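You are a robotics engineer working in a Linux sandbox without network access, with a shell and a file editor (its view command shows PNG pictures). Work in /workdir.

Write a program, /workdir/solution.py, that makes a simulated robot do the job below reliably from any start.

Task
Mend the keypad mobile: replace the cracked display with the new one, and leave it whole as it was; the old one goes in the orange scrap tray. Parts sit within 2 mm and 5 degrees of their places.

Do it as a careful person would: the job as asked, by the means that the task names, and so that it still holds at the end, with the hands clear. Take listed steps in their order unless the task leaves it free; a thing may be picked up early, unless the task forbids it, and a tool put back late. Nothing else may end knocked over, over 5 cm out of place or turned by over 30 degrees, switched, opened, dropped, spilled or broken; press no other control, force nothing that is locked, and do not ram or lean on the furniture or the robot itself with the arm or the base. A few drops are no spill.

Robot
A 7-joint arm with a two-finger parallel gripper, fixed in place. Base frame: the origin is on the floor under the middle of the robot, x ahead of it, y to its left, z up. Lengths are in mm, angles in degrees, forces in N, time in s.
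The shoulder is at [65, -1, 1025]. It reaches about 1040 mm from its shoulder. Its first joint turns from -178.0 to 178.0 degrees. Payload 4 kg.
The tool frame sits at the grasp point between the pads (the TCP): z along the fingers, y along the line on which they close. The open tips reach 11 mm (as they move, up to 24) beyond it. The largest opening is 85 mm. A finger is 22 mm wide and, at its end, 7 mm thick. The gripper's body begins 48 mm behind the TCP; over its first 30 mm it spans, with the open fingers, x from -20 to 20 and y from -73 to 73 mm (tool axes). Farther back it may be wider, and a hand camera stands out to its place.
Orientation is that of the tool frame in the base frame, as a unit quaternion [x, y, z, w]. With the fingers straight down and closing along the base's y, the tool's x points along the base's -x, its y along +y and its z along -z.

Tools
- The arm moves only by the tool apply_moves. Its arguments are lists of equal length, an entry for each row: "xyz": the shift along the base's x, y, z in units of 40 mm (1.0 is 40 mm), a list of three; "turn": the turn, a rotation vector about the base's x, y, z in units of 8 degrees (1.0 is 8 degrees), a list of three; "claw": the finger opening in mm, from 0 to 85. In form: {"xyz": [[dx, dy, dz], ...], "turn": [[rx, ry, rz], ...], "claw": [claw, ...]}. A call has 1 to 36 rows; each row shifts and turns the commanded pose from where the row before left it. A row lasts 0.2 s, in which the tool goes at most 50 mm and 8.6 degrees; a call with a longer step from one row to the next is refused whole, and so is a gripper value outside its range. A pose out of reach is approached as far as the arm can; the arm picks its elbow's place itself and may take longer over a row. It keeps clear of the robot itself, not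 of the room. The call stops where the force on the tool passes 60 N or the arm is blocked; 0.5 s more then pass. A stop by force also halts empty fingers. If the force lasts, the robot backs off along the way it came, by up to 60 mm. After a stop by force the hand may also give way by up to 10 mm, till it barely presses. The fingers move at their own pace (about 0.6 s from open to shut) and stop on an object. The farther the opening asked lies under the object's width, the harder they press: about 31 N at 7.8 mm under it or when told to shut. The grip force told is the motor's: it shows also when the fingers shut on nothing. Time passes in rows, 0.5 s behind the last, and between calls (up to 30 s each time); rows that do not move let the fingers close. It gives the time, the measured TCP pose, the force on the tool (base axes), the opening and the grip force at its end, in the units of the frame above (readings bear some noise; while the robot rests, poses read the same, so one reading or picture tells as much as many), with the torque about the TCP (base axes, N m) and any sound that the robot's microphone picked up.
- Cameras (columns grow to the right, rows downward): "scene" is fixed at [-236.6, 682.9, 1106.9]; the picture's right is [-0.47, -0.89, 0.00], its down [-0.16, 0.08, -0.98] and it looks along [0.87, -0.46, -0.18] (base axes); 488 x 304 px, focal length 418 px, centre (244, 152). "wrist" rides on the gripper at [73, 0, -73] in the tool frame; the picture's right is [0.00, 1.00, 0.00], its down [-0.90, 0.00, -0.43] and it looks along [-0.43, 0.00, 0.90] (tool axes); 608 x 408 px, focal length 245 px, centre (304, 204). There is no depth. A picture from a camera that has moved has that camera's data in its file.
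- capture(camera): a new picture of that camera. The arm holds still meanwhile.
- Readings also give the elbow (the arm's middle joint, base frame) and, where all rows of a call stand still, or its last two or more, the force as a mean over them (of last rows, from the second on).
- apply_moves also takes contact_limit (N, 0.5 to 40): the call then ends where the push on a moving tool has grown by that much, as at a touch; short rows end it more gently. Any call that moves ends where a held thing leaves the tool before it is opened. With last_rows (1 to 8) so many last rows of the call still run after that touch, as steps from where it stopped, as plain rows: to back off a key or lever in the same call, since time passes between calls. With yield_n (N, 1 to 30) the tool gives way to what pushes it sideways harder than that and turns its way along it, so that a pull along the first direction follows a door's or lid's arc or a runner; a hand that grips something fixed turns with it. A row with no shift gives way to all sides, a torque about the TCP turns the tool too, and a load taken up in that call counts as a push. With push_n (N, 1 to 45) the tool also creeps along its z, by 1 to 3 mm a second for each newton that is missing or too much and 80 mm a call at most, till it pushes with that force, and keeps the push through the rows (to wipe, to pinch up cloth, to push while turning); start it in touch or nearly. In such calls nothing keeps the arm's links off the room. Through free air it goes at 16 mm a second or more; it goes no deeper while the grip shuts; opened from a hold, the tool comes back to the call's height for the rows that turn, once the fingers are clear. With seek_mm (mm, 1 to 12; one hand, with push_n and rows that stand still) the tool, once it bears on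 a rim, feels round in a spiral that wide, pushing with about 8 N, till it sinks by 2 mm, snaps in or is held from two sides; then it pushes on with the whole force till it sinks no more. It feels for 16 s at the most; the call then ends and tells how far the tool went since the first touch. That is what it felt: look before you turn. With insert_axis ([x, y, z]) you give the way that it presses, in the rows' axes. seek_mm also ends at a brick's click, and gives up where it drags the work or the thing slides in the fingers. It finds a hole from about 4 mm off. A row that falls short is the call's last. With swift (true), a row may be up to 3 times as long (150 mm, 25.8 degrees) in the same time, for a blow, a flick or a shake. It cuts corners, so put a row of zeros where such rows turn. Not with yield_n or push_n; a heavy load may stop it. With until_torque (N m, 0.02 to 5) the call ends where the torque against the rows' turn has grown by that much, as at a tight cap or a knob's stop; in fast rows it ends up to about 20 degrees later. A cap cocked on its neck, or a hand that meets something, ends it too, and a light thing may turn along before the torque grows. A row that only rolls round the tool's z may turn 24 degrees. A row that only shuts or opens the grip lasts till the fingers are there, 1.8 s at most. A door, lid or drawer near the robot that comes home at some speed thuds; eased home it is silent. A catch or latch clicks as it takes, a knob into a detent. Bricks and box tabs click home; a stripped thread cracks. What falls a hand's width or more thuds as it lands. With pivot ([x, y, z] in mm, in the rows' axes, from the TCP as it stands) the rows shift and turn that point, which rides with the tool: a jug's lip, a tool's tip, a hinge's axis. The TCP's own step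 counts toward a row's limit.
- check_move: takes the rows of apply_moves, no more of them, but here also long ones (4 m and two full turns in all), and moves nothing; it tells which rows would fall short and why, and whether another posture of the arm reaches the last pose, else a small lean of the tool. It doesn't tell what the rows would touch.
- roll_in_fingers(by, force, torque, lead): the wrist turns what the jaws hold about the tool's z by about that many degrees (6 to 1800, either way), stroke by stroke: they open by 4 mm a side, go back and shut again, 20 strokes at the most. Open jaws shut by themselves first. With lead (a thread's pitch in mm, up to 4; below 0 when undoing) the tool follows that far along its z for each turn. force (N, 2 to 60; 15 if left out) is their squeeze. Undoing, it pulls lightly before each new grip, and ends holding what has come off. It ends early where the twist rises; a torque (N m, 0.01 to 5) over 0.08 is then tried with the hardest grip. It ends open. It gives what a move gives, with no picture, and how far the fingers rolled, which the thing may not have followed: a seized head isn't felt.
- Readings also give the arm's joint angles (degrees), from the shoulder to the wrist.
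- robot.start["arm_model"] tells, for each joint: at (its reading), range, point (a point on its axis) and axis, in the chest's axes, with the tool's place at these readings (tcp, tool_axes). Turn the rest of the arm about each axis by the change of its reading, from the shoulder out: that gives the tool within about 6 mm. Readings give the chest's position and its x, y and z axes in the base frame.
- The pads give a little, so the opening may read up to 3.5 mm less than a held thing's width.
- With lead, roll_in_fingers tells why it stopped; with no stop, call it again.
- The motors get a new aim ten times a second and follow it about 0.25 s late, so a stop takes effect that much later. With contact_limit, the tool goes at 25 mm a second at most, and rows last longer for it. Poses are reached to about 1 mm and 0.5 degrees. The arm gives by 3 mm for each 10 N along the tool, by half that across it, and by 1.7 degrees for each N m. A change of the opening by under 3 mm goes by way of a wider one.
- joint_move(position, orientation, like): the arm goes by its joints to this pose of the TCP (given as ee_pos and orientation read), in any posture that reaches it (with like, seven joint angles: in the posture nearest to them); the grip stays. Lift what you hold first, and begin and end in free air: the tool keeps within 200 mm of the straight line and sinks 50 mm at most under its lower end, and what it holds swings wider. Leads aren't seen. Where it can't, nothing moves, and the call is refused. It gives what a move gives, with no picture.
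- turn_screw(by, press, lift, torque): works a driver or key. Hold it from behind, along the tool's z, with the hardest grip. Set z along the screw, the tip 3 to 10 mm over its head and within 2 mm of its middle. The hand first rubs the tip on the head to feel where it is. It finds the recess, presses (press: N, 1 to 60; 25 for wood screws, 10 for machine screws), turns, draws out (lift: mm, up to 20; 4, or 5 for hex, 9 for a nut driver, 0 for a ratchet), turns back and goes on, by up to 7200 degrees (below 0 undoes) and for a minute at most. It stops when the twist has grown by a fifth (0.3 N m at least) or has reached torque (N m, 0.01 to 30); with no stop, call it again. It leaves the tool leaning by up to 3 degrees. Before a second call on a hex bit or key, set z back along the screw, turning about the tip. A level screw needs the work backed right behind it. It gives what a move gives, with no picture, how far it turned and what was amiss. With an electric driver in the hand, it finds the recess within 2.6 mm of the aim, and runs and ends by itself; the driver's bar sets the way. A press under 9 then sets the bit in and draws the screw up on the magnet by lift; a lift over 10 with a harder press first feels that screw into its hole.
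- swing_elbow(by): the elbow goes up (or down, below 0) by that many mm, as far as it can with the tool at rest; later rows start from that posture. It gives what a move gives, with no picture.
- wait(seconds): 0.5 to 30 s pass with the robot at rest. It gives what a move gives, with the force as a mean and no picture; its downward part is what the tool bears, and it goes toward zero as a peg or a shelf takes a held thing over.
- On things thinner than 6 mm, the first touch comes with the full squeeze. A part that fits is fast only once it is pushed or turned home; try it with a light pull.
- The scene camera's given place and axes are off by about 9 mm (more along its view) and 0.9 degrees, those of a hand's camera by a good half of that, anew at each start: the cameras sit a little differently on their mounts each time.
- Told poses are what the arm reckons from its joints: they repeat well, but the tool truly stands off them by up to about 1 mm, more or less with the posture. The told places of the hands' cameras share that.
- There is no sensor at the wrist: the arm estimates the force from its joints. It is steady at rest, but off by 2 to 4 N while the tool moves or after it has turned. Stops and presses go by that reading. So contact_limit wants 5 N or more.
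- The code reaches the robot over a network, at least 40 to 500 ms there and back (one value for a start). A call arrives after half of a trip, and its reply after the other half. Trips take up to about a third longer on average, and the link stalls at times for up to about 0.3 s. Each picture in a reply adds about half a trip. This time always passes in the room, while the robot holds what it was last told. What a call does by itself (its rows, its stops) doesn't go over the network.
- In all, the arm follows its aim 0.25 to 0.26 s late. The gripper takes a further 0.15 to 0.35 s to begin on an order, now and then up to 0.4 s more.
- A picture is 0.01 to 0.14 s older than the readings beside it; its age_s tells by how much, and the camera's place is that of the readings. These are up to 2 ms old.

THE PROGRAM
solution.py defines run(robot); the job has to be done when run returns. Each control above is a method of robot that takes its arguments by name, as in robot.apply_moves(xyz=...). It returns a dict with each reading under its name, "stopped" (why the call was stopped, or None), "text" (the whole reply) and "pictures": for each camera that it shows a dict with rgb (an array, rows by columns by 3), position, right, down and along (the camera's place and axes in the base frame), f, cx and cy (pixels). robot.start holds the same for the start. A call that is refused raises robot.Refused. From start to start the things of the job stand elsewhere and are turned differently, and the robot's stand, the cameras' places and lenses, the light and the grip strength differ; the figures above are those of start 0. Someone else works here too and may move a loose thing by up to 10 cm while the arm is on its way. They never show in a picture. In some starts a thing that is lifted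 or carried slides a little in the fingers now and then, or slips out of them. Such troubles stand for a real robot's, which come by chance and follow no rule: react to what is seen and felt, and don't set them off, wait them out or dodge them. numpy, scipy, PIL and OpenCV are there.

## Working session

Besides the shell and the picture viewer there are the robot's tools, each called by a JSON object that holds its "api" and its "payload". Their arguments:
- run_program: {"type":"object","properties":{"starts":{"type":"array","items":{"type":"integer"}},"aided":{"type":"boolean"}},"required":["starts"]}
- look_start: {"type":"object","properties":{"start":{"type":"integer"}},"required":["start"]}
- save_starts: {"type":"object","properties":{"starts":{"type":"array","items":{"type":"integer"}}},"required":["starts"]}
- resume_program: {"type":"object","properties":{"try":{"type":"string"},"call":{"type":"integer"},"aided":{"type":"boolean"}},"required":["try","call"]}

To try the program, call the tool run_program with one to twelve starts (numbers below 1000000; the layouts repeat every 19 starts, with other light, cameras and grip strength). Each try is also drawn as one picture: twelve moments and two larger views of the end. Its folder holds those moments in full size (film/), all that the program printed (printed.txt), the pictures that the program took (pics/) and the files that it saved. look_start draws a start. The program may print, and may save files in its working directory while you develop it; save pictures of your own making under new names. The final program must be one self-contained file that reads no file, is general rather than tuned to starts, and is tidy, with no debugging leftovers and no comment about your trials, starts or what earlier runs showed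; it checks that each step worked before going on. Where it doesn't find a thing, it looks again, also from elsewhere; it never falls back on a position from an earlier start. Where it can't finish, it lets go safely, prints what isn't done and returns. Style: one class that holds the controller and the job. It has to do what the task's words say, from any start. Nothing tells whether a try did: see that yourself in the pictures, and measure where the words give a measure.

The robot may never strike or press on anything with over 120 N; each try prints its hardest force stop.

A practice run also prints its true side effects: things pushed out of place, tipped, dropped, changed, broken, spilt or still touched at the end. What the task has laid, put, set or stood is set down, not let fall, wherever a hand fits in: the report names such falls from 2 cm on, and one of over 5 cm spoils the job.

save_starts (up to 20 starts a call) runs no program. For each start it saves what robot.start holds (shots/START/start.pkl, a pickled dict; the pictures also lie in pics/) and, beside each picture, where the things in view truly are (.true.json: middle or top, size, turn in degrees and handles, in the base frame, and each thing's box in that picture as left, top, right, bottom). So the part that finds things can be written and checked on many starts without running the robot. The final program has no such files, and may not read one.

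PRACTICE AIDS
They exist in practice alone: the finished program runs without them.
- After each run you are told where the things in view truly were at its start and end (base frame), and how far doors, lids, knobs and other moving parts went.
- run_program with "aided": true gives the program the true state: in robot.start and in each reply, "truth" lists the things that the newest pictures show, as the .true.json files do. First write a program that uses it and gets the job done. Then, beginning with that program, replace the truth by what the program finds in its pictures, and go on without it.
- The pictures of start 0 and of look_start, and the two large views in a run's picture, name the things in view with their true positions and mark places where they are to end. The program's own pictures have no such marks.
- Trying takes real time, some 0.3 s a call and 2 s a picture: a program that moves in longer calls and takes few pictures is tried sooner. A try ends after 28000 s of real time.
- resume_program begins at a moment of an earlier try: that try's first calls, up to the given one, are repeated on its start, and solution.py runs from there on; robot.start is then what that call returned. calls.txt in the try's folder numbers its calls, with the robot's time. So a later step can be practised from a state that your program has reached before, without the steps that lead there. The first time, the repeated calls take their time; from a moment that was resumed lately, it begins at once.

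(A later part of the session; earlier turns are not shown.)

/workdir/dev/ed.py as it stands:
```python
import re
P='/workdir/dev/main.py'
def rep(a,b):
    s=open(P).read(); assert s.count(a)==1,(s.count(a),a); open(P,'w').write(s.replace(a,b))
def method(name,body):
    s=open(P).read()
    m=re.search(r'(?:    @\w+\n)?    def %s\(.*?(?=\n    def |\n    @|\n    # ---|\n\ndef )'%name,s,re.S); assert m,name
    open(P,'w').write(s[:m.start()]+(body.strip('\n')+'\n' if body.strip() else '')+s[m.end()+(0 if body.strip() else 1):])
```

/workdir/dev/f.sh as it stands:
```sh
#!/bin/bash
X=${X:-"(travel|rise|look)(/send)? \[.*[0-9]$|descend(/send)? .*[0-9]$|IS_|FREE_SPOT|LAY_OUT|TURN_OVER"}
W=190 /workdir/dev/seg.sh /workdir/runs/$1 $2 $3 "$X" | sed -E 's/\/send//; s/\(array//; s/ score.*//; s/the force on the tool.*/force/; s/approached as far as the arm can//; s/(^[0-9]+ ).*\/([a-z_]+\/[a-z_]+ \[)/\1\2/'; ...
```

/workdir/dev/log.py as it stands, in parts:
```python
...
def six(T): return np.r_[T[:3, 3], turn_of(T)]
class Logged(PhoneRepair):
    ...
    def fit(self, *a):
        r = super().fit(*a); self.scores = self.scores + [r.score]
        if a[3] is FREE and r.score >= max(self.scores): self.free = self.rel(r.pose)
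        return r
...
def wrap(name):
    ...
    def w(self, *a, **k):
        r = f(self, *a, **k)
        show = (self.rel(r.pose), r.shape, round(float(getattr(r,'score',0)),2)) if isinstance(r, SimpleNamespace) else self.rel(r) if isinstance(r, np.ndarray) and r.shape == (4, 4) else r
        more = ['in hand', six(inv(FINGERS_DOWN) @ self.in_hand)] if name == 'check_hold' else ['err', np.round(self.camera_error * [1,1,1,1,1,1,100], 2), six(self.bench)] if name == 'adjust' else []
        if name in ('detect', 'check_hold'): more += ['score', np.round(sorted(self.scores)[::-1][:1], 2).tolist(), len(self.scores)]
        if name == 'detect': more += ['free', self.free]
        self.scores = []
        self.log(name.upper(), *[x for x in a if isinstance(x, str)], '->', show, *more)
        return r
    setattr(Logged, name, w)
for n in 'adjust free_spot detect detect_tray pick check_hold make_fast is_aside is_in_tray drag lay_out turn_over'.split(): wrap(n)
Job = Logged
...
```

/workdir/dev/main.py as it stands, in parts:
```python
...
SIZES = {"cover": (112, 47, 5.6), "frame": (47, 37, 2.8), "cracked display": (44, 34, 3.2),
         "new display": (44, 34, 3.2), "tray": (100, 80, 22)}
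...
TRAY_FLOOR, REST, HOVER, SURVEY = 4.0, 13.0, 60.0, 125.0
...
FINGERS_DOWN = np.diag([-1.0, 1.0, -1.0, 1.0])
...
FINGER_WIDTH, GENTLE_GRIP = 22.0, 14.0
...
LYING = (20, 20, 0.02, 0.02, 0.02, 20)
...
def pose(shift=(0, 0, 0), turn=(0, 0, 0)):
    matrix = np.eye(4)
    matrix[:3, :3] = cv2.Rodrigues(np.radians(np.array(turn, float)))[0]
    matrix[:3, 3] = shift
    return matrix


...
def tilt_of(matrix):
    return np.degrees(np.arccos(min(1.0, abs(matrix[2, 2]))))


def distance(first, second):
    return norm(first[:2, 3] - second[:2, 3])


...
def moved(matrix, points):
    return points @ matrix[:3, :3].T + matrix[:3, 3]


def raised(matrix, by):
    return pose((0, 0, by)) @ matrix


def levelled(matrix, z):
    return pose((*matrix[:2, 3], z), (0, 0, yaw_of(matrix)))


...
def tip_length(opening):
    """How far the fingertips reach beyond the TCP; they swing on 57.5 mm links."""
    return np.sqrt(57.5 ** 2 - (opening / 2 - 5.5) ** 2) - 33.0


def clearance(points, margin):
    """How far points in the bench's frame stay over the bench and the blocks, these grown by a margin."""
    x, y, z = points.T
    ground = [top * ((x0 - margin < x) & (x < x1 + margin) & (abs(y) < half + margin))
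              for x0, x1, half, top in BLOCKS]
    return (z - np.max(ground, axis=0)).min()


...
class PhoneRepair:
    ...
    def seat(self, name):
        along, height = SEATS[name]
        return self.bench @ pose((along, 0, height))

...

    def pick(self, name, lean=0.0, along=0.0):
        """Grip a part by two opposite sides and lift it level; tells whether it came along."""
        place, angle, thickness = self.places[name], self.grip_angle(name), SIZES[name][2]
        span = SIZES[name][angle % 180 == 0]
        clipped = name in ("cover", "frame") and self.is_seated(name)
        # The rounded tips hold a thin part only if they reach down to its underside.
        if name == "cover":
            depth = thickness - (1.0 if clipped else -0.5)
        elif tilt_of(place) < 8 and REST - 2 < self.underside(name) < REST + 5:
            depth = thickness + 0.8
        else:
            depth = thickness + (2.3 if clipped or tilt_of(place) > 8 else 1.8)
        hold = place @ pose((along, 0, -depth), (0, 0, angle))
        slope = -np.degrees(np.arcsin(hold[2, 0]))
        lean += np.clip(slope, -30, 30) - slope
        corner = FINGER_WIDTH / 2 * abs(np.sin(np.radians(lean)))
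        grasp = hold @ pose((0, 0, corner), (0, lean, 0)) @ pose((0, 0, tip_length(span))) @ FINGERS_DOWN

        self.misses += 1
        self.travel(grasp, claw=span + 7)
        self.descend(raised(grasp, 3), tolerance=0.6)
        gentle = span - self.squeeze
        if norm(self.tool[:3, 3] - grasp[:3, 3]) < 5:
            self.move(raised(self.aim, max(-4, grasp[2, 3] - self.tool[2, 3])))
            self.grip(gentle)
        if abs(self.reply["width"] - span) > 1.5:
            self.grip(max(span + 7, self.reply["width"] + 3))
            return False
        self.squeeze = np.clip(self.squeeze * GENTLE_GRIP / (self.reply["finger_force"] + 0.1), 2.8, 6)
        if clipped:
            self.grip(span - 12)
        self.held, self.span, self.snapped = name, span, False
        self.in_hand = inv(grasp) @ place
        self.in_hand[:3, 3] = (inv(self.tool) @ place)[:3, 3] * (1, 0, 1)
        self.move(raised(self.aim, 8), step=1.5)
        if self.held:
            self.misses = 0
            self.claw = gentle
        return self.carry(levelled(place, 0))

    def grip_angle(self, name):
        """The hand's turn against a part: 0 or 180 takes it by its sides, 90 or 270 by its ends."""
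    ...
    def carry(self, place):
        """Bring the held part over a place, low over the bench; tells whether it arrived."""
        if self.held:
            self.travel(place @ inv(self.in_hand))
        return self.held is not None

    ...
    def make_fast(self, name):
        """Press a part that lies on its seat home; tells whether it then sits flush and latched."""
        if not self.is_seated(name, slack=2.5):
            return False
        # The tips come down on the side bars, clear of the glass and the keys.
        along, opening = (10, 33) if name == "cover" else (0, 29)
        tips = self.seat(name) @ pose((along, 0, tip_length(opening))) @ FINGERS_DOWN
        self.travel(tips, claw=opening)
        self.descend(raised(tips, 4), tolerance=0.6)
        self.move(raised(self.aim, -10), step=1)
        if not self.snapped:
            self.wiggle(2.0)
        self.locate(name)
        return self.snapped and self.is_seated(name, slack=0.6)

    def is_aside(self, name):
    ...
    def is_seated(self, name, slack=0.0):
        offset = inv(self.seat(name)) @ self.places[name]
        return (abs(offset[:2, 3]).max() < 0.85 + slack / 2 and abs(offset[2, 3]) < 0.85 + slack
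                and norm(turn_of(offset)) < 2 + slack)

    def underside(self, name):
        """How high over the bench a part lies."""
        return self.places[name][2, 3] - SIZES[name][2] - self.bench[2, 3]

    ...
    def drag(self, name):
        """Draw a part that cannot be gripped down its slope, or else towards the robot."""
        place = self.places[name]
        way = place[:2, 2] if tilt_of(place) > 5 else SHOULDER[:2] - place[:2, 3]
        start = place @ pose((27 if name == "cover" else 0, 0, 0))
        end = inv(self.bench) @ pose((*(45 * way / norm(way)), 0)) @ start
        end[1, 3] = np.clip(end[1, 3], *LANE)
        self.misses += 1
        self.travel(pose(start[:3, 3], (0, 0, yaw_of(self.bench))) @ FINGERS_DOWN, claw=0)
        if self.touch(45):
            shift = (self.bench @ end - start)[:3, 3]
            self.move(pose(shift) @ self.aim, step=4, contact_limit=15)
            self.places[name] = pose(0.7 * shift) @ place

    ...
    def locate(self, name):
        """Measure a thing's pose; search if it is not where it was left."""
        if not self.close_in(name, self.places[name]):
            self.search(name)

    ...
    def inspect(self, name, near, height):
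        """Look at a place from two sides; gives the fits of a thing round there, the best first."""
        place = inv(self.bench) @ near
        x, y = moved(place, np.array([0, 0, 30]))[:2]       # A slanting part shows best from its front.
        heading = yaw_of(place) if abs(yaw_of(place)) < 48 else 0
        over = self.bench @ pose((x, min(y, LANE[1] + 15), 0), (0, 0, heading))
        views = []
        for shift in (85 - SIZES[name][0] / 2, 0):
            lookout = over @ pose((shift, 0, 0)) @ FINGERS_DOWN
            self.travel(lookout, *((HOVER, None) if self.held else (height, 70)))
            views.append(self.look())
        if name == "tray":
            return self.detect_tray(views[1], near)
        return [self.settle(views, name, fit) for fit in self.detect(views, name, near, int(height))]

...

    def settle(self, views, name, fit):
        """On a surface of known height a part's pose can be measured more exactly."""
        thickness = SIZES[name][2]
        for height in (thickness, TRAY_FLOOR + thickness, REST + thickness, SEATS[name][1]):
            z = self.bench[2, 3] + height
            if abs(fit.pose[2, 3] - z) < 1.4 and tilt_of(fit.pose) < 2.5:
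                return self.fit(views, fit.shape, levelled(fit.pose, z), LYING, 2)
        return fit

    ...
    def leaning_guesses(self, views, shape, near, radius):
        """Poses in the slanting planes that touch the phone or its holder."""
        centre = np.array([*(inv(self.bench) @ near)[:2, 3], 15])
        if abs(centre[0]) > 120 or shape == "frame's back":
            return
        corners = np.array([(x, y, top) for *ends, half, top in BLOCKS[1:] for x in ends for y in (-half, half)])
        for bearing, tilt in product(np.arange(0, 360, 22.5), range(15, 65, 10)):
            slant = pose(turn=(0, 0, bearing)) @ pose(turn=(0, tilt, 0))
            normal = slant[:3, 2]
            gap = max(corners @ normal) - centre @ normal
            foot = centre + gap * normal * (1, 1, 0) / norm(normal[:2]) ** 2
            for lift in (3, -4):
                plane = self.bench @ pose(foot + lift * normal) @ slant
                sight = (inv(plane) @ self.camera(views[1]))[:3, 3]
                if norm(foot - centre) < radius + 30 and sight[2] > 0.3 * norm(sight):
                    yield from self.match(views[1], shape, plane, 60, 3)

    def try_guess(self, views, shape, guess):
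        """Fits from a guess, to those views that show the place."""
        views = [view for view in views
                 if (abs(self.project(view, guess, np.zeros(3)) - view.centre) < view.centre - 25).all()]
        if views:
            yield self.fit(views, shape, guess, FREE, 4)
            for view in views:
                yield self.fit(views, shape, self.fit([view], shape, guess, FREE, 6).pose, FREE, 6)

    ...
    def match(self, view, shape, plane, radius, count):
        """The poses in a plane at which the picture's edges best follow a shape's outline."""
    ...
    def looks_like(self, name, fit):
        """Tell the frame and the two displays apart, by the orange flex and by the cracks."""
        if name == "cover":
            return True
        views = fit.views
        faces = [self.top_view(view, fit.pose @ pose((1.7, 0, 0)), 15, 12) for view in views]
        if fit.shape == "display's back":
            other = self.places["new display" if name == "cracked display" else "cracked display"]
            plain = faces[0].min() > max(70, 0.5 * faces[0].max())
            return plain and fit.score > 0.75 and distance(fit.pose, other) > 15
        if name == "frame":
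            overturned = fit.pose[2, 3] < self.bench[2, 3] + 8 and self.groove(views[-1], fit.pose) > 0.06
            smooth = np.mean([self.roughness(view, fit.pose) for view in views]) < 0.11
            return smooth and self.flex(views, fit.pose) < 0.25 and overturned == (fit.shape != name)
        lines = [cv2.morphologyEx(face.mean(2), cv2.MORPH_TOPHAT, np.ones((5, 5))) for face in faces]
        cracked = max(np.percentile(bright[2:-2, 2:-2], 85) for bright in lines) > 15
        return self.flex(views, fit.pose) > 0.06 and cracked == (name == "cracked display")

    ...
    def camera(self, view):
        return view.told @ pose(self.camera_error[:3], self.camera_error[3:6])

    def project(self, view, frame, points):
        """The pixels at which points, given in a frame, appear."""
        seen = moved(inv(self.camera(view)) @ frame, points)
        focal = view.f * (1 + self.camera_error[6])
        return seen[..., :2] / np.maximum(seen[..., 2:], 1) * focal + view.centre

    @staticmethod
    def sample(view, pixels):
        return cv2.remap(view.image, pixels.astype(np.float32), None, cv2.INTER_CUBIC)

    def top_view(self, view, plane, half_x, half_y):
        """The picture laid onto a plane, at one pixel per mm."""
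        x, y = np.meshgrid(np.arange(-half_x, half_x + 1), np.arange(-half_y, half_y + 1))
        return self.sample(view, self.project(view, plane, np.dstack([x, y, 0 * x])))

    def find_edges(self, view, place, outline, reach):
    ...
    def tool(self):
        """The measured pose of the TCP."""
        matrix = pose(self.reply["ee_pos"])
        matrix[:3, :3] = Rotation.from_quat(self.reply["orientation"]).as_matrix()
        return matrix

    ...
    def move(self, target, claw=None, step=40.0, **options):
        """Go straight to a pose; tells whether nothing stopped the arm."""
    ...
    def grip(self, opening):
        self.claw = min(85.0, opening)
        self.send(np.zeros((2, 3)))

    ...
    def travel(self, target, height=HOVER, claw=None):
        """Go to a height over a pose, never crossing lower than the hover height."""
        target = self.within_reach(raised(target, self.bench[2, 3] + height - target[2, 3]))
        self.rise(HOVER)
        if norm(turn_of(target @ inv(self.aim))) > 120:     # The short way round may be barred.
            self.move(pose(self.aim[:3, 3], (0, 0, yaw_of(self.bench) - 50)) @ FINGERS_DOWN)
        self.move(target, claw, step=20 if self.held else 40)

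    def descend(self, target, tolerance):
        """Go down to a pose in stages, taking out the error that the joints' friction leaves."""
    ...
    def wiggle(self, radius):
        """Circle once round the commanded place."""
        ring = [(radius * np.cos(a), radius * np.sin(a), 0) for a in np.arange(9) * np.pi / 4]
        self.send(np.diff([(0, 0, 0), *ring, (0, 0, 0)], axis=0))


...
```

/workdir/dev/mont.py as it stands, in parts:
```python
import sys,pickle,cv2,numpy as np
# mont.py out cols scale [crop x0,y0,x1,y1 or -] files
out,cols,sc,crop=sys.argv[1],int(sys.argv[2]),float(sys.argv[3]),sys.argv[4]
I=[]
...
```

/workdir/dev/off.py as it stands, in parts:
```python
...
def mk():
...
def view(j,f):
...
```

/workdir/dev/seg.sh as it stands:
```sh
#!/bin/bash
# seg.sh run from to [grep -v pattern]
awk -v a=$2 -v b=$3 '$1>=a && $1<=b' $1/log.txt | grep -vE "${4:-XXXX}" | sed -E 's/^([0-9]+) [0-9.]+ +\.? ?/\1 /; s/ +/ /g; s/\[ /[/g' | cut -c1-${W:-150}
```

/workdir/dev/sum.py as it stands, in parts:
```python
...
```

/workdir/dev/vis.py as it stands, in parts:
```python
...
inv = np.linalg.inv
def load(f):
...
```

```bash
cd /workdir/dev && python - <<'E'
from ed import *
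rep('''            self.wiggle(2.0)
        self.locate(name)
        return self.snapped and self.is_seated(name, slack=0.6)''','''            self.wiggle(2.0)
        flush = self.tool[2, 3] - tips[2, 3] < 1.2
        self.locate(name)
        return self.snapped and flush and self.is_seated(name, slack=1.5)''')
rep('''            other = self.places["new display" if name == "cracked display" else "cracked display"]
            plain = faces[0].min() > max(70, 0.5 * faces[0].max())
            return plain and fit.score > 0.75 and distance(fit.pose, other) > 15''','''            other = self.places["new display" if name == "cracked display" else "cracked display"]
            apart = min(distance(fit.pose, other), distance(fit.pose, self.seat(name))) > 15
            return apart and fit.score > 0.75 and faces[0].min() > max(70, 0.5 * faces[0].max())''')
rep('''            for lift in (3, -4):
                plane = self.bench @ pose(foot + lift * normal) @ slant
                sight = (inv(plane) @ self.camera(views[1]))[:3, 3]
                if norm(foot - centre) < radius + 30 and sight[2] > 0.3 * norm(sight):
                    yield from self.match(views[1], shape, plane, 60, 3)''','''            for lift, view in product((3, -4), views):
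                plane = self.bench @ pose(foot + lift * normal) @ slant
                if norm(foot - centre) < radius + 30 and self.shows(view, plane):
                    yield from self.match(view, shape, plane, 60, 3)''')
rep('''        views = [view for view in views
                 if (abs(self.project(view, guess, np.zeros(3)) - view.centre) < view.centre - 25).all()]
''','''        views = [view for view in views if self.shows(view, guess)]
''')
rep('''    @staticmethod
    def sample(''','''    def shows(self, view, place):
        """Whether a place is well inside the picture, with its top towards the camera."""
        sight = (inv(place) @ self.camera(view))[:3, 3]
        inside = abs(self.project(view, place, np.zeros(3)) - view.centre) < view.centre - 25
        return inside.all() and sight[2] > 0.33 * norm(sight)

    @staticmethod
    def sample(''')
rep("[self.settle(views, name, fit) for fit in","[self.settle(name, fit) for fit in")
rep("def settle(self, views, name, fit)","def settle(self, name, fit)")
rep("return self.fit(views, fit.shape, levelled(fit.pose, z), LYING, 2)","return self.fit(fit.views, fit.shape, levelled(fit.pose, z), LYING, 2)")
method('pick','''
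    def pick(self, name, lean=0.0, along=0.0):
        """Grip a part by two opposite sides and lift it level; tells whether it came along."""
        place, span = self.places[name], SIZES[name][self.grip_angle(name) % 180 == 0]
        grasp = self.plan_grasp(name, span, lean, along)
        self.misses += 1
        self.travel(grasp, claw=span + 7)
        self.descend(raised(grasp, 3), tolerance=0.6)
        gentle = span - self.squeeze
        if norm(self.tool[:3, 3] - grasp[:3, 3]) < 5:
            self.move(raised(self.aim, max(-4, grasp[2, 3] - self.tool[2, 3])))
            self.grip(gentle)
        if abs(self.reply["width"] - span) > 1.5:
            self.grip(max(span + 7, self.reply["width"] + 3))
            return False
        self.squeeze = np.clip(self.squeeze * GENTLE_GRIP / (self.reply["finger_force"] + 0.1), 2.8, 6)
        if self.is_clipped(name):
            self.grip(span - 12)
        self.held, self.span, self.snapped = name, span, False
        self.in_hand = inv(grasp) @ place
        self.in_hand[:3, 3] = (inv(self.tool) @ place)[:3, 3] * (1, 0, 1)
        self.move(raised(self.aim, 8), step=1.5)
        if self.held:
            self.misses = 0
            self.claw = gentle
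        return self.carry(levelled(place, 0))

    def plan_grasp(self, name, span, lean, along):
        """The TCP's pose for a pick. The rounded tips hold a part only if they reach its underside."""
        place, depth = self.places[name], SIZES[name][2]
        if name == "cover":
            depth += -1.0 if self.is_clipped(name) else 0.5
        elif tilt_of(place) < 8 and REST - 2 < self.underside(name) < REST + 5:
            depth += 0.8
        else:
            depth += 2.3 if self.is_clipped(name) or tilt_of(place) > 8 else 1.8
        hold = place @ pose((along, 0, -depth), (0, 0, self.grip_angle(name)))
        # The hand follows the part's slope, but does not lean into what stands behind the phone.
        slope = -np.degrees(np.arcsin(hold[2, 0]))
        most = 8 if place[:3, 2] @ self.bench[:3, 1] > 0.3 else 30
        lean += np.clip(slope, -most, most) - slope
        corner = FINGER_WIDTH / 2 * abs(np.sin(np.radians(lean)))
        # Where a part has fallen on the phone, the tips must not close on the keypad or the body.
        fallen = self.underside(name) > 1.5 and not self.is_seated(name, slack=5)
        swept = np.array([(x * FINGER_WIDTH / 2, side * (span / 2 + y), 0)
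                          for x in (-1, 0, 1) for side in (-1, 1) for y in (0, 5, 10)])
        plans = []
        for shift in (0, 4, -4, 8, -8, 12, -12):
            tips = hold @ pose((shift, 0, corner), (0, lean, 0))
            lift = fallen * max(0, -0.5 - clearance(moved(inv(self.bench) @ tips, swept), 1))
            plans.append((lift + 0.2 * abs(shift), raised(tips, lift)))
        return min(plans, key=lambda plan: plan[0])[1] @ pose((0, 0, tip_length(span))) @ FINGERS_DOWN
''')
rep('''    def underside(self, name):''','''    def is_clipped(self, name):
        return name in ("cover", "frame") and self.is_seated(name, slack=1.5)

    def underside(self, name):''')
rep('''            shift = (self.bench @ end - start)[:3, 3]
''','''            if name in ("cover", "frame"):      # The tips are in its window and need not press.
                self.move(raised(self.tool, 0.5))
            shift = (self.bench @ end - start)[:3, 3]
''')
s=open('log.py').read()
s=s.replace("        show = (self.rel","        r0 = r\n        if isinstance(r, list): r = r[0] if r else None\n        show = (self.rel").replace("'->', show, *more)\n        return r","'->', show, *more)\n        return r0")
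s=s.replace("drag lay_out","drag plan_grasp lay_out")
open('log.py','w').write(s)
E
cat > t28.py <<'E'
from off import *
j=mk(); seen=set()
for a,b,name,shape,P,s,n in pickle.load(open('hardpose.pkl','rb')):
    view(j,b); r=six(inv(j.bench)@P); k=(b[:24],name,round(r[0]/10))
    if k in seen or abs(r[0])>100: continue
    seen.add(k); j.places[name]=P; j.misses=0; an=j.grip_angle(name); span=SIZES[name][an%180==0]
    g=j.plan_grasp(name,span,0,0)@FINGERS_DOWN@pose((0,0,-tip_length(span)))
    t=inv(P)@g; low=min(moved(t,np.array([[11,0,0],[-11,0,0]]))[:,2])
    print(name[:5],r.round().astype(int),an,t[:2,3].round(),'below underside',round(-low-SIZES[name][2],1))
E
python t28.py
```

```text
frame [ 73 -15  18  21  25  46] 270 [-0.  0.] below underside 2.3
frame [25  2 29 -3 -1  0] 0 [0. 0.] below underside 1.8
frame [ 8 -2 33  1  4  0] 0 [4. 0.] below underside 1.8
new d [ 99 -20   8  -1  10  -6] 0 [0. 0.] below underside 2.3
frame [-11  -4  33   4   4   1] 0 [-0.  0.] below underside 1.3
new d [ 95 -11   8  -3  10 -27] 0 [-0. -0.] below underside 1.9
new d [ 95 -11   9  -3  10 -27] 0 [0. 0.] below underside 2.3
frame [-37 -10  30  22 -17   1] 0 [-4.  0.] below underside 2.3
new d [88  2  9  1 13  6] 0 [-0.  0.] below underside 2.1
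frame [-51  12  27 -20 -25  -6] 0 [-0.  0.] below underside 2.3
frame [-20 -43  13  35  -3  -7] 270 [-0.  0.] below underside 2.3
frame [-59 -11  23   6 -31  23] 0 [ 0. -0.] below underside 2.3
new d [ 88 -15   9  -1  13 -13] 0 [ 0. -0.] below underside 2.3
frame [-74 -10  16   2 -33   3] 0 [0. 0.] below underside 2.3
frame [-23  -8  33   9   6   6] 0 [-0.  0.] below underside 1.5
new d [ 91 -11   9   0  13   3] 0 [-0.  0.] below underside 2.3
frame [-74  -9  16   1 -33   4] 0 [0. 0.] below underside 2.0
frame [ 6 -2 33  1  4  0] 0 [-0.  0.] below underside 1.1
new d [ 95 -19   9  -1  11 -10] 0 [0. 0.] below underside 2.3
new d [ 95 -19   8  -1  10 -10] 0 [-0.  0.] below underside 2.3
frame [-80  -2  16  -2 -28  14] 0 [-0.  0.] below underside 2.3
frame [-10  -6  33   4   4  -1] 0 [-0.  0.] below underside 0.9
new d [ 88 -18  10  -1  13  -6] 0 [0. 0.] below underside 2.3
frame [-80  -7  14   1 -26   4] 0 [0. 0.] below underside 2.3
frame [-98 -46   8   2  -8  -2] 0 [0. 0.] below underside 2.3
frame [-26 -37  13  46  -6  -6] 270 [-0. -4.] below underside 2.3
frame [26  3 29 -4 -1  0] 0 [ 0. -0.] below underside 1.7
frame [-31  -7  32  11  -8  -2] 0 [0. 0.] below underside 1.2
new d [89  0  8  0 14  3] 0 [-4.  0.] below underside 2.3
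frame [-40 -26  23  39  -8 -22] 270 [0. 0.] below underside 2.3
frame [-16  -5  33   4   4  -2] 0 [-0.  0.] below underside -0.0
crack [87  0 10  1 14  3] 0 [ 0. -0.] below underside 2.3
new d [89  6  9  0 14  1] 0 [0. 0.] below underside 2.3
frame [25  0 37 -4  3  1] 0 [-0.  0.] below underside 1.8
frame [26  0 36 -3  3  0] 0 [0. 0.] below underside 1.8
frame [-61 -12  22   5 -30  23] 0 [4. 0.] below underside 2.3
new d [ 85 -19  14  17  17  22] 0 [-8.  0.] below underside 1.9
frame [-81  -9  15   7 -22  -6] 0 [0. 0.] below underside 2.3
frame [-22  -7  33   9   6   7] 0 [-0.  0.] below underside 1.4
new d [ 89 -11   9   0  13   4] 0 [0. 0.] below underside 2.3
frame [-78  -4  13   0 -26   1] 0 [0. 0.] below underside 2.3
frame [-31 -39  15  42  -2  -5] 270 [0. 0.] below underside 2.1
```

```bash
cd /workdir && cat dev/main.py dev/log.py dev/x2.py > solution.py && python -c "import solution"
```

```text
(no output)
```

{"api": "run_program", "payload": {"starts": [3,5,2,4,9,10], "aided": true}}

```text
start 3: the program ran to its end; ended at 672 s after 536 calls; force stops 0; side effects: none; picture: runs/020_start3/film.png
truly, at the start (base frame, mm): new display middle [511.0, 380.0, 815.0], turned -21.0 degrees; keypad phone middle [400.0, 499.0, 821.0], turned -45.0 degrees; black keypad middle [380.0, 518.0, 827.0], turned -45.0 degrees; red front cover middle [400.0, 499.0, 827.0], turned -45.0 degrees; cracked display middle [418.0, 480.0, 826.0], turned -45.0 degrees; scrap top [608.0, 283.0, 804.0], turned -45.0 degrees; orange scrap tray middle [608.0, 283.0, 811.0], turned -45.0 degrees; display rest middle [511.0, 380.0, 806.0], turned -21.0 degrees
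truly, at the end (base frame, mm): new display middle [418.0, 480.0, 826.0], turned -45.0 degrees; keypad phone middle [400.0, 499.0, 821.0], turned -45.0 degrees; black keypad middle [380.0, 518.0, 827.0], turned -45.0 degrees; red front cover middle [400.0, 499.0, 827.0], turned -45.0 degrees; cracked display middle [606.0, 283.0, 806.0], turned -45.0 degrees; scrap top [608.0, 282.0, 804.0], turned -45.0 degrees; keypad phone leaflet middle [512.0, 611.0, 933.0], turned -45.0 degrees; display rest middle [511.0, 381.0, 806.0], turned -21.0 degrees; orange scrap tray middle [608.0, 282.0, 811.0], turned -45.0 degrees; screen warmer middle [679.0, 735.0, 839.0], turned 135.0 degrees; warmer plug middle [757.0, 445.0, 844.0], turned 135.0 degrees; warmer cord middle [789.0, 547.0, 817.0]
truly, parts that move: glass cleaner trigger turns from 0 (shut) to 20 (open) degrees: -0 at the start, -0 to -0 on the way, -0 at the end
The display is replaced and the phone is closed.

start 5: the program ran to its end; ended at 1215 s after 665 calls; force stops 0; side effects: none; picture: runs/020_start5/film.png
truly, at the start (base frame, mm): new display middle [571.0, 270.0, 815.0], turned -48.0 degrees; keypad phone middle [435.0, 392.0, 821.0], turned -45.0 degrees; black keypad middle [416.0, 412.0, 827.0], turned -45.0 degrees; red front cover middle [435.0, 392.0, 827.0], turned -45.0 degrees; cracked display middle [453.0, 374.0, 826.0], turned -45.0 degrees; scrap top [643.0, 177.0, 804.0], turned -45.0 degrees; display rest middle [571.0, 270.0, 806.0], turned -48.0 degrees; orange scrap tray middle [643.0, 177.0, 811.0], turned -45.0 degrees
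truly, at the end (base frame, mm): new display middle [453.0, 374.0, 826.0], turned -46.0 degrees; keypad phone middle [435.0, 392.0, 821.0], turned -45.0 degrees; black keypad middle [282.0, 456.0, 803.0], turned -47.0 degrees; red front cover middle [435.0, 392.0, 827.0], turned -45.0 degrees; cracked display middle [637.0, 189.0, 806.0], turned -51.0 degrees; scrap top [643.0, 177.0, 804.0], turned -45.0 degrees; keypad phone leaflet middle [547.0, 505.0, 933.0], turned -45.0 degrees; display rest middle [571.0, 270.0, 806.0], turned -48.0 degrees; orange scrap tray middle [643.0, 177.0, 811.0], turned -45.0 degrees; screen warmer middle [714.0, 629.0, 839.0], turned 135.0 degrees
truly, parts that move: glass cleaner trigger turns from 0 (shut) to 20 (open) degrees: -0 at the start, -0 to -0 on the way, -0 at the end
The display is replaced and the phone is closed.

start 2: the program ran to its end; ended at 706 s after 478 calls; force stops 0; side effects: none; picture: runs/020_start2/film.png
truly, at the start (base frame, mm): new display middle [663.0, 361.0, 815.0], turned -40.0 degrees; keypad phone middle [541.0, 499.0, 821.0], turned -45.0 degrees; black keypad middle [522.0, 518.0, 827.0], turned -45.0 degrees; red front cover middle [541.0, 499.0, 827.0], turned -45.0 degrees; cracked display middle [559.0, 480.0, 826.0], turned -45.0 degrees; scrap top [750.0, 283.0, 804.0], turned -45.0 degrees
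truly, at the end (base frame, mm): new display middle [559.0, 480.0, 826.0], turned -45.0 degrees; keypad phone middle [541.0, 499.0, 821.0], turned -45.0 degrees; black keypad middle [522.0, 518.0, 827.0], turned -45.0 degrees; red front cover middle [541.0, 499.0, 827.0], turned -45.0 degrees; cracked display middle [738.0, 307.0, 806.0], turned -46.0 degrees; scrap top [749.0, 285.0, 804.0], turned -45.0 degrees; keypad phone leaflet middle [626.0, 631.0, 933.0], turned -45.0 degrees; display rest middle [663.0, 361.0, 806.0], turned -40.0 degrees; orange scrap tray middle [749.0, 285.0, 811.0], turned -45.0 degrees; screen warmer middle [820.0, 735.0, 839.0], turned 135.0 degrees
truly, parts that move: glass cleaner trigger turns from 0 (shut) to 20 (open) degrees: -0 at the start, -0 to -0 on the way, -0 at the end
The display is replaced and the phone is closed.

start 4: the program ran to its end; ended at 597 s after 448 calls; force stops 0; side effects: none; picture: runs/020_start4/film.png
truly, at the start (base frame, mm): new display middle [466.0, 271.0, 815.0], turned -51.0 degrees; keypad phone middle [364.0, 392.0, 821.0], turned -45.0 degrees; black keypad middle [345.0, 412.0, 827.0], turned -45.0 degrees; red front cover middle [364.0, 392.0, 827.0], turned -45.0 degrees; cracked display middle [383.0, 374.0, 826.0], turned -45.0 degrees; scrap top [573.0, 177.0, 804.0], turned -45.0 degrees; keypad phone leaflet middle [476.0, 505.0, 933.0], turned -45.0 degrees
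truly, at the end (base frame, mm): new display middle [383.0, 374.0, 826.0], turned -45.0 degrees; keypad phone middle [364.0, 392.0, 821.0], turned -45.0 degrees; black keypad middle [345.0, 412.0, 827.0], turned -45.0 degrees; red front cover middle [364.0, 392.0, 827.0], turned -45.0 degrees; cracked display middle [574.0, 179.0, 806.0], turned -45.0 degrees; scrap top [574.0, 178.0, 804.0], turned -45.0 degrees; keypad phone leaflet middle [476.0, 505.0, 933.0], turned -45.0 degrees; display rest middle [465.0, 271.0, 806.0], turned -52.0 degrees; orange scrap tray middle [574.0, 178.0, 811.0], turned -45.0 degrees; screen warmer middle [643.0, 629.0, 839.0], turned 135.0 degrees; warmer plug middle [721.0, 339.0, 844.0], turned 135.0 degrees; warmer cord middle [753.0, 441.0, 817.0]
The display is replaced and the phone is closed.

start 9: the program ran to its end; ended at 915 s after 323 calls; force stops 0; side effects: none; picture: runs/020_start9/film.png
truly, at the start (base frame, mm): new display middle [449.0, 253.0, 815.0], turned -34.0 degrees; keypad phone middle [364.0, 392.0, 821.0], turned -45.0 degrees; black keypad middle [345.0, 412.0, 827.0], turned -45.0 degrees; red front cover middle [364.0, 392.0, 827.0], turned -45.0 degrees; cracked display middle [383.0, 374.0, 826.0], turned -45.0 degrees; scrap top [573.0, 177.0, 804.0], turned -45.0 degrees; keypad phone leaflet middle [476.0, 505.0, 933.0], turned -45.0 degrees
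truly, at the end (base frame, mm): new display middle [449.0, 253.0, 815.0], turned -34.0 degrees; keypad phone middle [364.0, 392.0, 821.0], turned -45.0 degrees; black keypad middle [345.0, 412.0, 827.0], turned -45.0 degrees; steel screen frame middle [383.0, 374.0, 827.0], turned -45.0 degrees; red front cover middle [292.0, 432.0, 818.0], turned -65.0 degrees; cracked display middle [383.0, 374.0, 826.0], turned -45.0 degrees; scrap top [573.0, 177.0, 804.0], turned -45.0 degrees; keypad phone leaflet middle [476.0, 505.0, 933.0], turned -45.0 degrees; display rest middle [449.0, 253.0, 806.0], turned -34.0 degrees; orange scrap tray middle [573.0, 177.0, 811.0], turned -45.0 degrees; screen warmer middle [643.0, 629.0, 839.0], turned 135.0 degrees
Stopped: the cover could not be brought to its place. Not done: take the cover off, take the frame off, scrap the cracked display, fit the new display, snap the frame on, snap the cover on.

start 10: the program ran to its end; ended at 1408 s after 644 calls; force stops 0; side effects: none; picture: runs/020_start10/film.png
truly, at the start (base frame, mm): new display middle [533.0, 409.0, 815.0], turned -24.0 degrees; keypad phone middle [435.0, 534.0, 821.0], turned -45.0 degrees; black keypad middle [416.0, 553.0, 827.0], turned -45.0 degrees; red front cover middle [435.0, 534.0, 827.0], turned -45.0 degrees; cracked display middle [453.0, 515.0, 826.0], turned -45.0 degrees; scrap top [643.0, 318.0, 804.0], turned -45.0 degrees; display rest middle [533.0, 409.0, 806.0], turned -24.0 degrees; keypad phone leaflet middle [547.0, 646.0, 933.0], turned -45.0 degrees; orange scrap tray middle [643.0, 318.0, 811.0], turned -45.0 degrees
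truly, at the end (base frame, mm): new display middle [453.0, 515.0, 826.0], turned -45.0 degrees; keypad phone middle [435.0, 534.0, 821.0], turned -45.0 degrees; black keypad middle [416.0, 553.0, 827.0], turned -45.0 degrees; steel screen frame middle [453.0, 515.0, 827.0], turned -45.0 degrees; red front cover middle [360.0, 575.0, 818.0], turned -56.0 degrees; scrap top [643.0, 318.0, 804.0], turned -45.0 degrees; keypad phone leaflet middle [547.0, 646.0, 933.0], turned -45.0 degrees; display rest middle [534.0, 409.0, 806.0], turned -24.0 degrees; orange scrap tray middle [643.0, 318.0, 811.0], turned -45.0 degrees; screen warmer middle [714.0, 771.0, 839.0], turned 135.0 degrees
truly, parts that move: glass cleaner trigger turns from 0 (shut) to 20 (open) degrees: -0 at the start, -0 to -0 on the way, -0 at the end
Stopped: the cover could not be brought to its place. Not done: snap the cover on.
```

```bash
cd /workdir; python dev/sum.py runs/020_start{3,5,9,10} | grep -E "start|MISS|LOST|pop.*pop|DRAG|@[0-9]+ pop" | cut -c1-420; dev/f.sh 020_start9 66 125 | cut -c1-140
```

```text
020_start3 pop 80:cov+ 
   262:DROP-new@96 285:new+ 321:fra-MISS 341:SLIP@grip 342:fra-MISS 354:DRAG 373:fra+ 380:LAY_OUT 396:fra+ 
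020_start5 pop 76:cov+ 
   324:DROP-fra@108 pop 346:fra+ 392:fra+ 438:fra-MISS 438:LAY_OUT 456:fra+ 464:LAY_OUT 487:fra+ 
020_start9 pop 77:cov+ 
   77:DROP-cov@57 101:cov-MISS 117:cov-MISS 131:DRAG 151:cov-MISS 166:cov-MISS 178:DRAG 198:cov-MISS 212:cov-MISS 224:DRAG 244:cov-MISS 263:cov-MISS 275:DRAG 295:cov-MISS 310:cov-MISS 322:DRAG
020_start10 pop 79:cov+ 
   79:DROP-cov@88 pop 114:fra+ 
   382:DROP-cov@156 403:cov-MISS 418:cov-MISS 430:DRAG 452:cov-MISS 466:cov-MISS 473:LOST 490:DRAG 511:cov-MISS 518:LOST 538:cov-MISS 550:DRAG 570:cov-MISS 585:cov-MISS 597:DRAG 617:cov-MISS 631:cov-MISS 643:DRAG
66 TRUE frame [26.6 -0.0 26.5] yaw 0.0 tilt 0 [825.0, 828.0]
66 DETECT cover -> ([0.4, -0.0, 29.8, 0.1, -0.1, 0.0]), 'cover', 0.88)
66 PLAN_GRASP cover -> [0.4 -0.0 46.6 -0.1 180.0 0.0]
72 pick [0.2 0.5 46.7 0.3 -0.0 0.1] F [-0.1 -0.7 0.9] w 54.2 0.0
73 pick/grip [0.1 0.0 46.8 0.1 0.0 -0.4] F [-0.4 -0.5 0.2] w 47.2 18.3
74 pick/grip [0.1 0.0 46.9 0.0 0.0 -0.3] F [-0.1 -0.4 0.1] w 47.2 31.1
75 pick [-0.1 0.5 54.6 0.1 0.0 -0.3] F [-0.1 -1.6 -0.3] w 47.2 31.2 heard: pop
77 PICK cover -> True
77 DROP cover 57 of 241
82 TRUE cover [-86.6 -31.0 14.5] yaw -15.0 tilt 32 [800.0, 830.0]
85 DETECT cover -> ([-86.8, -32.5, 16.6, 31.1, -4.4, -14.7]), 'cover', 0.53)
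91 DETECT cover -> ([-87.0, -32.3, 17.1, 31.3, -4.0, -14.8]), 'cover', 0.62)
91 PLAN_GRASP cover -> [-89.0 -40.1 35.5 22.4 168.1 47.4]
99 pick [-89.4 -39.9 35.2 31.6 -3.7 -14.6] F [-1.4 0.6 -0.5] w 54.2 0.0
100 pick/grip [-89.3 -39.7 36.7 31.6 -3.6 -14.7] F [0.0 0.0 2.6] w 43.7 1.2
101 pick/grip [-89.4 -39.8 35.6 31.6 -3.6 -14.7] F [-0.5 -0.4 -0.3] w 53.4 0.1
101 PICK cover -> False
105 TRUE cover [-85.2 -29.6 14.5] yaw -19.0 tilt 32 [800.0, 830.0]
108 DETECT cover -> ([-85.5, -30.7, 17.3, 31.3, -5.1, -18.4]), 'cover', 0.6)
108 PLAN_GRASP cover -> [-88.1 -38.4 35.5 27.7 166.3 47.0]
115 pick [-88.3 -38.7 34.7 31.4 -5.1 -18.8] F [0.6 0.5 1.2] w 53.4 0.0
116 pick/grip [-88.1 -38.5 36.2 31.4 -5.1 -18.8] F [-0.3 -1.1 4.4] w 44.5 1.6
117 pick/grip [-87.8 -38.5 35.1 31.4 -5.1 -18.8] F [0.6 -0.8 1.0] w 54.2 0.0
117 PICK cover -> False
121 TRUE cover [-83.8 -28.1 14.5] yaw -22.0 tilt 32 [800.0, 830.0]
124 DETECT cover -> ([-84.7, -29.3, 17.5, 31.3, -5.9, -21.4]), 'cover', 0.58)
```

```bash
cd /workdir && dev/f.sh 020_start9 124 140 | cut -c1-130; dev/f.sh 020_start10 384 436 | cut -c1-130 | grep -v -E "TRUE (frame|new|phone|keyp|rest|tray|leaf|crack)"; dev/f.sh 020_start5 324 349 | cut -c1-130; python dev/mont.py /tmp/m.png 3 1.2 100,0,500,330 runs/020_start9/p_091_inspect.pkl $(ls runs/020_start10/p_39*_inspect.pkl | tail -1) $(ls runs/020_start5/p_33*_inspect.pkl | tail -2 | head -1)
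```

```text
124 DETECT cover -> ([-84.7, -29.3, 17.5, 31.3, -5.9, -21.4]), 'cover', 0.58)
126 drag/touch [-59.5 -39.0 45.8 0.2 0.1 -0.1] F [0.7 -2.3 2.1] w 0.0 24.0 stopped in row 11: force
127 drag/touch [-59.4 -38.9 45.3 0.3 0.1 -0.2] F [0.8 -1.9 3.6] w 0.0 23.7
128 drag/touch [-59.5 -38.9 45.5 0.5 -0.0 -0.1] F [-0.4 -0.2 3.0] w 0.0 23.9 stopped in row 4: force
129 drag/touch [-59.3 -38.6 45.3 0.3 0.2 -0.3] F [0.3 0.3 4.1] w 0.0 24.1
130 drag [-59.4 -38.7 45.5 0.2 0.3 -0.3] F [-0.6 0.5 2.7] w 0.0 23.6
131 drag [-76.1 -72.4 44.7 0.1 0.3 -0.1] F [0.5 -0.2 0.4] w 0.0 23.5
131 DRAG cover -> None
138 DETECT cover -> ([-84.4, -29.4, 17.3, 30.5, -5.6, -21.2]), 'cover', 0.76)

387 TRUE cover [-82.1 -26.1 18.1] yaw -8.0 tilt 42 [800.0, 836.0]
390 DETECT cover -> ([-82.3, -28.5, 20.1, 42.3, -3.1, -8.0]), 'cover', 0.53)
396 DETECT cover -> ([-82.1, -28.4, 20.2, 42.4, -2.8, -8.3]), 'cover', 0.54)
396 MAKE_FAST cover -> False
396 PLAN_GRASP cover -> [-83.6 -38.8 38.1 12.5 164.8 64.0]
401 pick [-83.7 -39.3 37.5 42.4 -3.2 -8.3] F [0.2 1.6 1.4] w 54.5 0.1
402 pick/grip [-83.8 -39.4 37.6 42.4 -3.1 -8.4] F [0.4 1.6 1.2] w 43.7 0.0
403 pick/grip [-83.8 -39.4 37.6 42.4 -3.1 -8.4] F [0.3 1.7 0.9] w 54.5 0.0
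403 PICK cover -> False
407 TRUE cover [-81.4 -24.0 18.1] yaw -10.0 tilt 42 [800.0, 836.0]
410 DETECT cover -> ([-82.1, -26.2, 20.2, 42.1, -3.4, -10.1]), 'cover', 0.55)
410 MAKE_FAST cover -> False
410 PLAN_GRASP cover -> [-83.9 -36.5 38.1 15.2 164.2 63.5]
416 pick [-84.2 -36.1 38.1 42.1 -3.4 -9.9] F [0.1 0.2 -0.4] w 54.5 0.0
417 pick/grip [-84.2 -36.7 38.4 42.0 -3.6 -10.3] F [-0.6 -1.2 -0.6] w 43.7 1.2
418 pick/grip [-83.1 -36.4 38.3 42.0 -3.6 -10.3] F [-0.2 0.2 -1.2] w 53.5 0.1
418 PICK cover -> False
422 TRUE cover [-81.4 -24.0 18.1] yaw -11.0 tilt 42 [800.0, 836.0]
425 DETECT cover -> ([-81.9, -25.7, 20.0, 42.1, -3.8, -10.5]), 'cover', 0.57)
425 MAKE_FAST cover -> False
427 drag/touch [-56.1 -30.5 49.5 -0.0 -0.3 -0.3] F [1.1 0.4 2.7] w 0.0 25.0 stopped in row 9: force
428 drag/touch [-56.1 -30.3 49.2 0.1 -0.3 -0.3] F [1.1 0.4 4.9] w 0.0 25.5
429 drag [-56.1 -30.5 49.5 -0.0 -0.3 -0.3] F [1.1 0.4 2.6] w 0.0 25.2
430 drag [-64.6 -72.1 49.1 -0.0 -0.3 -0.3] F [0.4 -0.6 -1.6] w 0.0 25.3
430 DRAG cover -> None

324 TRUE frame [-125.8 -14.9 37.8] yaw 0.0 tilt 0 [836.0, 839.0]
324 CHECK_HOLD -> True in hand [0.2 -0.0 -20.6 -0.0 -0.0 -0.1]
324 DROP frame 108 of 152
329 TRUE frame [-21.2 -4.5 30.8] yaw 2.0 tilt 11 [824.0, 838.0]
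332 DETECT frame -> ([-20.1, -4.1, 33.3, 8.9, 6.8, 1.1]), 'frame', 0.86)
338 DETECT frame -> ([-19.8, -3.9, 32.7, 8.7, 7.0, 1.2]), 'frame', 0.79)
338 MAKE_FAST frame -> False
338 PLAN_GRASP frame -> [-17.6 -6.6 51.6 1.8 -172.5 -13.1]
343 pick [-17.5 -6.4 51.3 9.1 6.9 1.5] F [-0.9 0.8 1.3] w 44.4 0.1
344 pick/grip [-17.5 -7.3 51.0 8.9 6.8 1.5] F [0.3 -1.3 1.1] w 37.1 12.8 heard: pop
345 pick [-17.7 -6.4 58.9 9.0 6.8 1.4] F [-0.6 -0.6 -0.2] w 37.1 13.2
346 PICK frame -> True
348 TRUE keypad [-28.2 -3.1 34.8] yaw -1.0 tilt 11 [826.0, 843.0]
348 TRUE frame [-21.9 -5.2 39.8] yaw 1.0 tilt 0 [838.0, 842.0]
348 CHECK_HOLD -> True in hand [-0.6 0.0 -18.8 -0.0 -0.0 -0.3]
```

View /tmp/m.png

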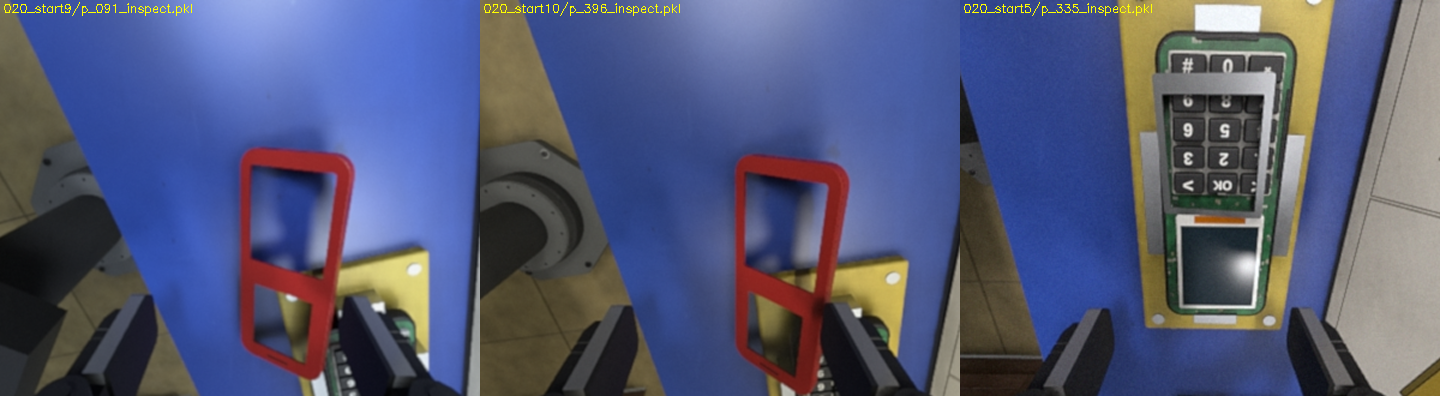

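```bash
cd /workdir/dev && cat > t29.py <<'E'
from off import *
j=mk(); ims=[]
for r in sorted(glob.glob('/workdir/runs/01[69]_*'))+['/workdir/runs/020_start5']:
    fs=sorted(glob.glob(r+'/p_*inspect.pkl'))[-2:]; o=[]
    for f in fs:
        v=view(j,f); t=j.top_view(v,j.bench@pose((-27,0,31)),18,14); R,G,B=t.transpose(2,0,1)
        o.append(round(float(np.mean((G>1.25*R+5)&(G>1.1*B))),2))
    print(r[-8:],o,end=' '); ims.append(cv2.resize(t.clip(0,255).astype(np.uint8)[:,:,::-1],None,fx=5,fy=5))
cv2.imwrite('/tmp/m.png',np.hstack(ims[-7:]))
E
python t29.py; cd ..; dev/f.sh 020_start3 308 375 | cut -c1-130 | grep -v -E "TRUE (cover|new|phone|keyp|rest|tray|crack)"
```

```text
_start13 [0.0, 0.0] _start14 [0.0, 0.0] _start19 [0.0, 0.0] _start21 [0.0, 0.0] _start22 [0.0, 0.0] _start23 [0.0, 0.0] _start24 [0.0, 0.0] 6_start8 [0.0, 0.0] _start25 [0.0, 0.0] _start26 [0.0, 0.0] _start27 [0.0, 0.0] _start28 [0.0, 0.0] _start29 [0.0, 0.0] _start30 [0.0, 0.0] _start31 [0.0, 0.0] _start32 [0.0, 0.0] 0_start5 [0.9, 0.89] 308 DETECT new display -> ([26.1, 0.1, 28.0, 0.1, -1.1, 0.2]), 'new display', 0.88)
314 DETECT frame -> ([-125.3, -14.4, 3.3, 0.2, -0.5, 0.5]), 'frame', 0.9)
314 MAKE_FAST frame -> False
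314 PLAN_GRASP frame -> [-125.2 -14.4 21.2 -0.9 180.0 0.0]
319 pick [-125.1 -14.2 21.9 0.2 0.1 0.6] F [-0.2 0.9 0.0] w 44.4 0.2
320 pick/grip [-125.6 -14.7 23.3 0.1 0.0 0.7] F [-0.3 -1.1 4.4] w 32.0 1.3
321 pick/grip [-125.5 -14.9 23.3 0.1 0.0 0.6] F [-0.6 0.1 0.0] w 44.4 0.0
321 PICK frame -> False
325 TRUE frame [-143.1 -76.5 0.7] yaw -13.0 tilt 0 [800.0, 803.0]
328 DETECT frame -> ([-143.5, -76.6, 2.9, -1.1, -0.3, -13.1]), 'frame', 0.87)
334 DETECT frame -> ([-143.8, -76.3, 3.1, 0.1, -0.8, -13.3]), 'frame', 0.9)
334 MAKE_FAST frame -> False
334 PLAN_GRASP frame -> [-143.7 -76.4 21.2 20.8 178.8 -0.0]
340 pick [-143.3 -76.4 21.8 -0.0 0.1 -13.7] F [-0.4 -0.1 1.9] w 44.4 0.2
341 pick/grip [-144.1 -76.0 26.3 0.4 0.2 -13.7] F [-0.4 -0.3 1.1] w 31.2 0.4 stopped in row 2: the held thing left the tool; the c
342 pick/grip [-144.1 -76.1 26.2 0.4 0.2 -13.7] F [-0.2 0.4 0.6] w 44.0 0.0
342 PICK frame -> False
346 TRUE frame [-142.4 -74.4 0.7] yaw -13.0 tilt 0 [800.0, 803.0]
349 DETECT frame -> ([-143.6, -74.1, 3.0, -0.1, -1.1, -13.4]), 'frame', 0.9)
349 MAKE_FAST frame -> False
351 drag/touch [-143.6 -73.7 24.1 0.1 -0.1 -0.2] F [-0.3 -1.6 2.5] w 0.0 18.1 stopped in row 20: force
352 drag/touch [-143.6 -73.6 24.1 0.2 -0.2 -0.2] F [-0.1 -1.6 3.5] w 0.0 18.2
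353 drag [-143.6 -73.7 24.1 0.1 -0.1 -0.2] F [0.2 -1.1 2.6] w 0.0 17.8
354 drag [-124.3 -71.7 24.2 0.2 -0.2 -0.2] F [-1.6 0.3 -0.3] w 0.0 18.0
354 DRAG frame -> None
358 TRUE frame [-133.9 -75.9 0.7] yaw -13.0 tilt 0 [800.0, 803.0]
361 DETECT frame -> ([-133.9, -75.6, 3.1, 0.4, -0.8, -13.4]), 'frame', 0.89)
361 MAKE_FAST frame -> False
364 PLAN_GRASP frame -> [-133.8 -75.6 19.8 141.3 111.5 0.0]
369 lay_out/pick [-133.9 -75.4 20.1 -0.1 0.1 -103.4] F [1.6 -0.9 0.7] w 54.0 0.0
370 pick/grip [-133.9 -75.4 21.6 0.1 0.2 -103.4] F [1.2 -0.2 1.7] w 47.2 13.3
371 lay_out/pick [-134.0 -75.5 28.4 -0.1 0.1 -103.4] F [1.3 -1.0 -2.6] w 47.2 13.1
373 PICK frame -> True
```

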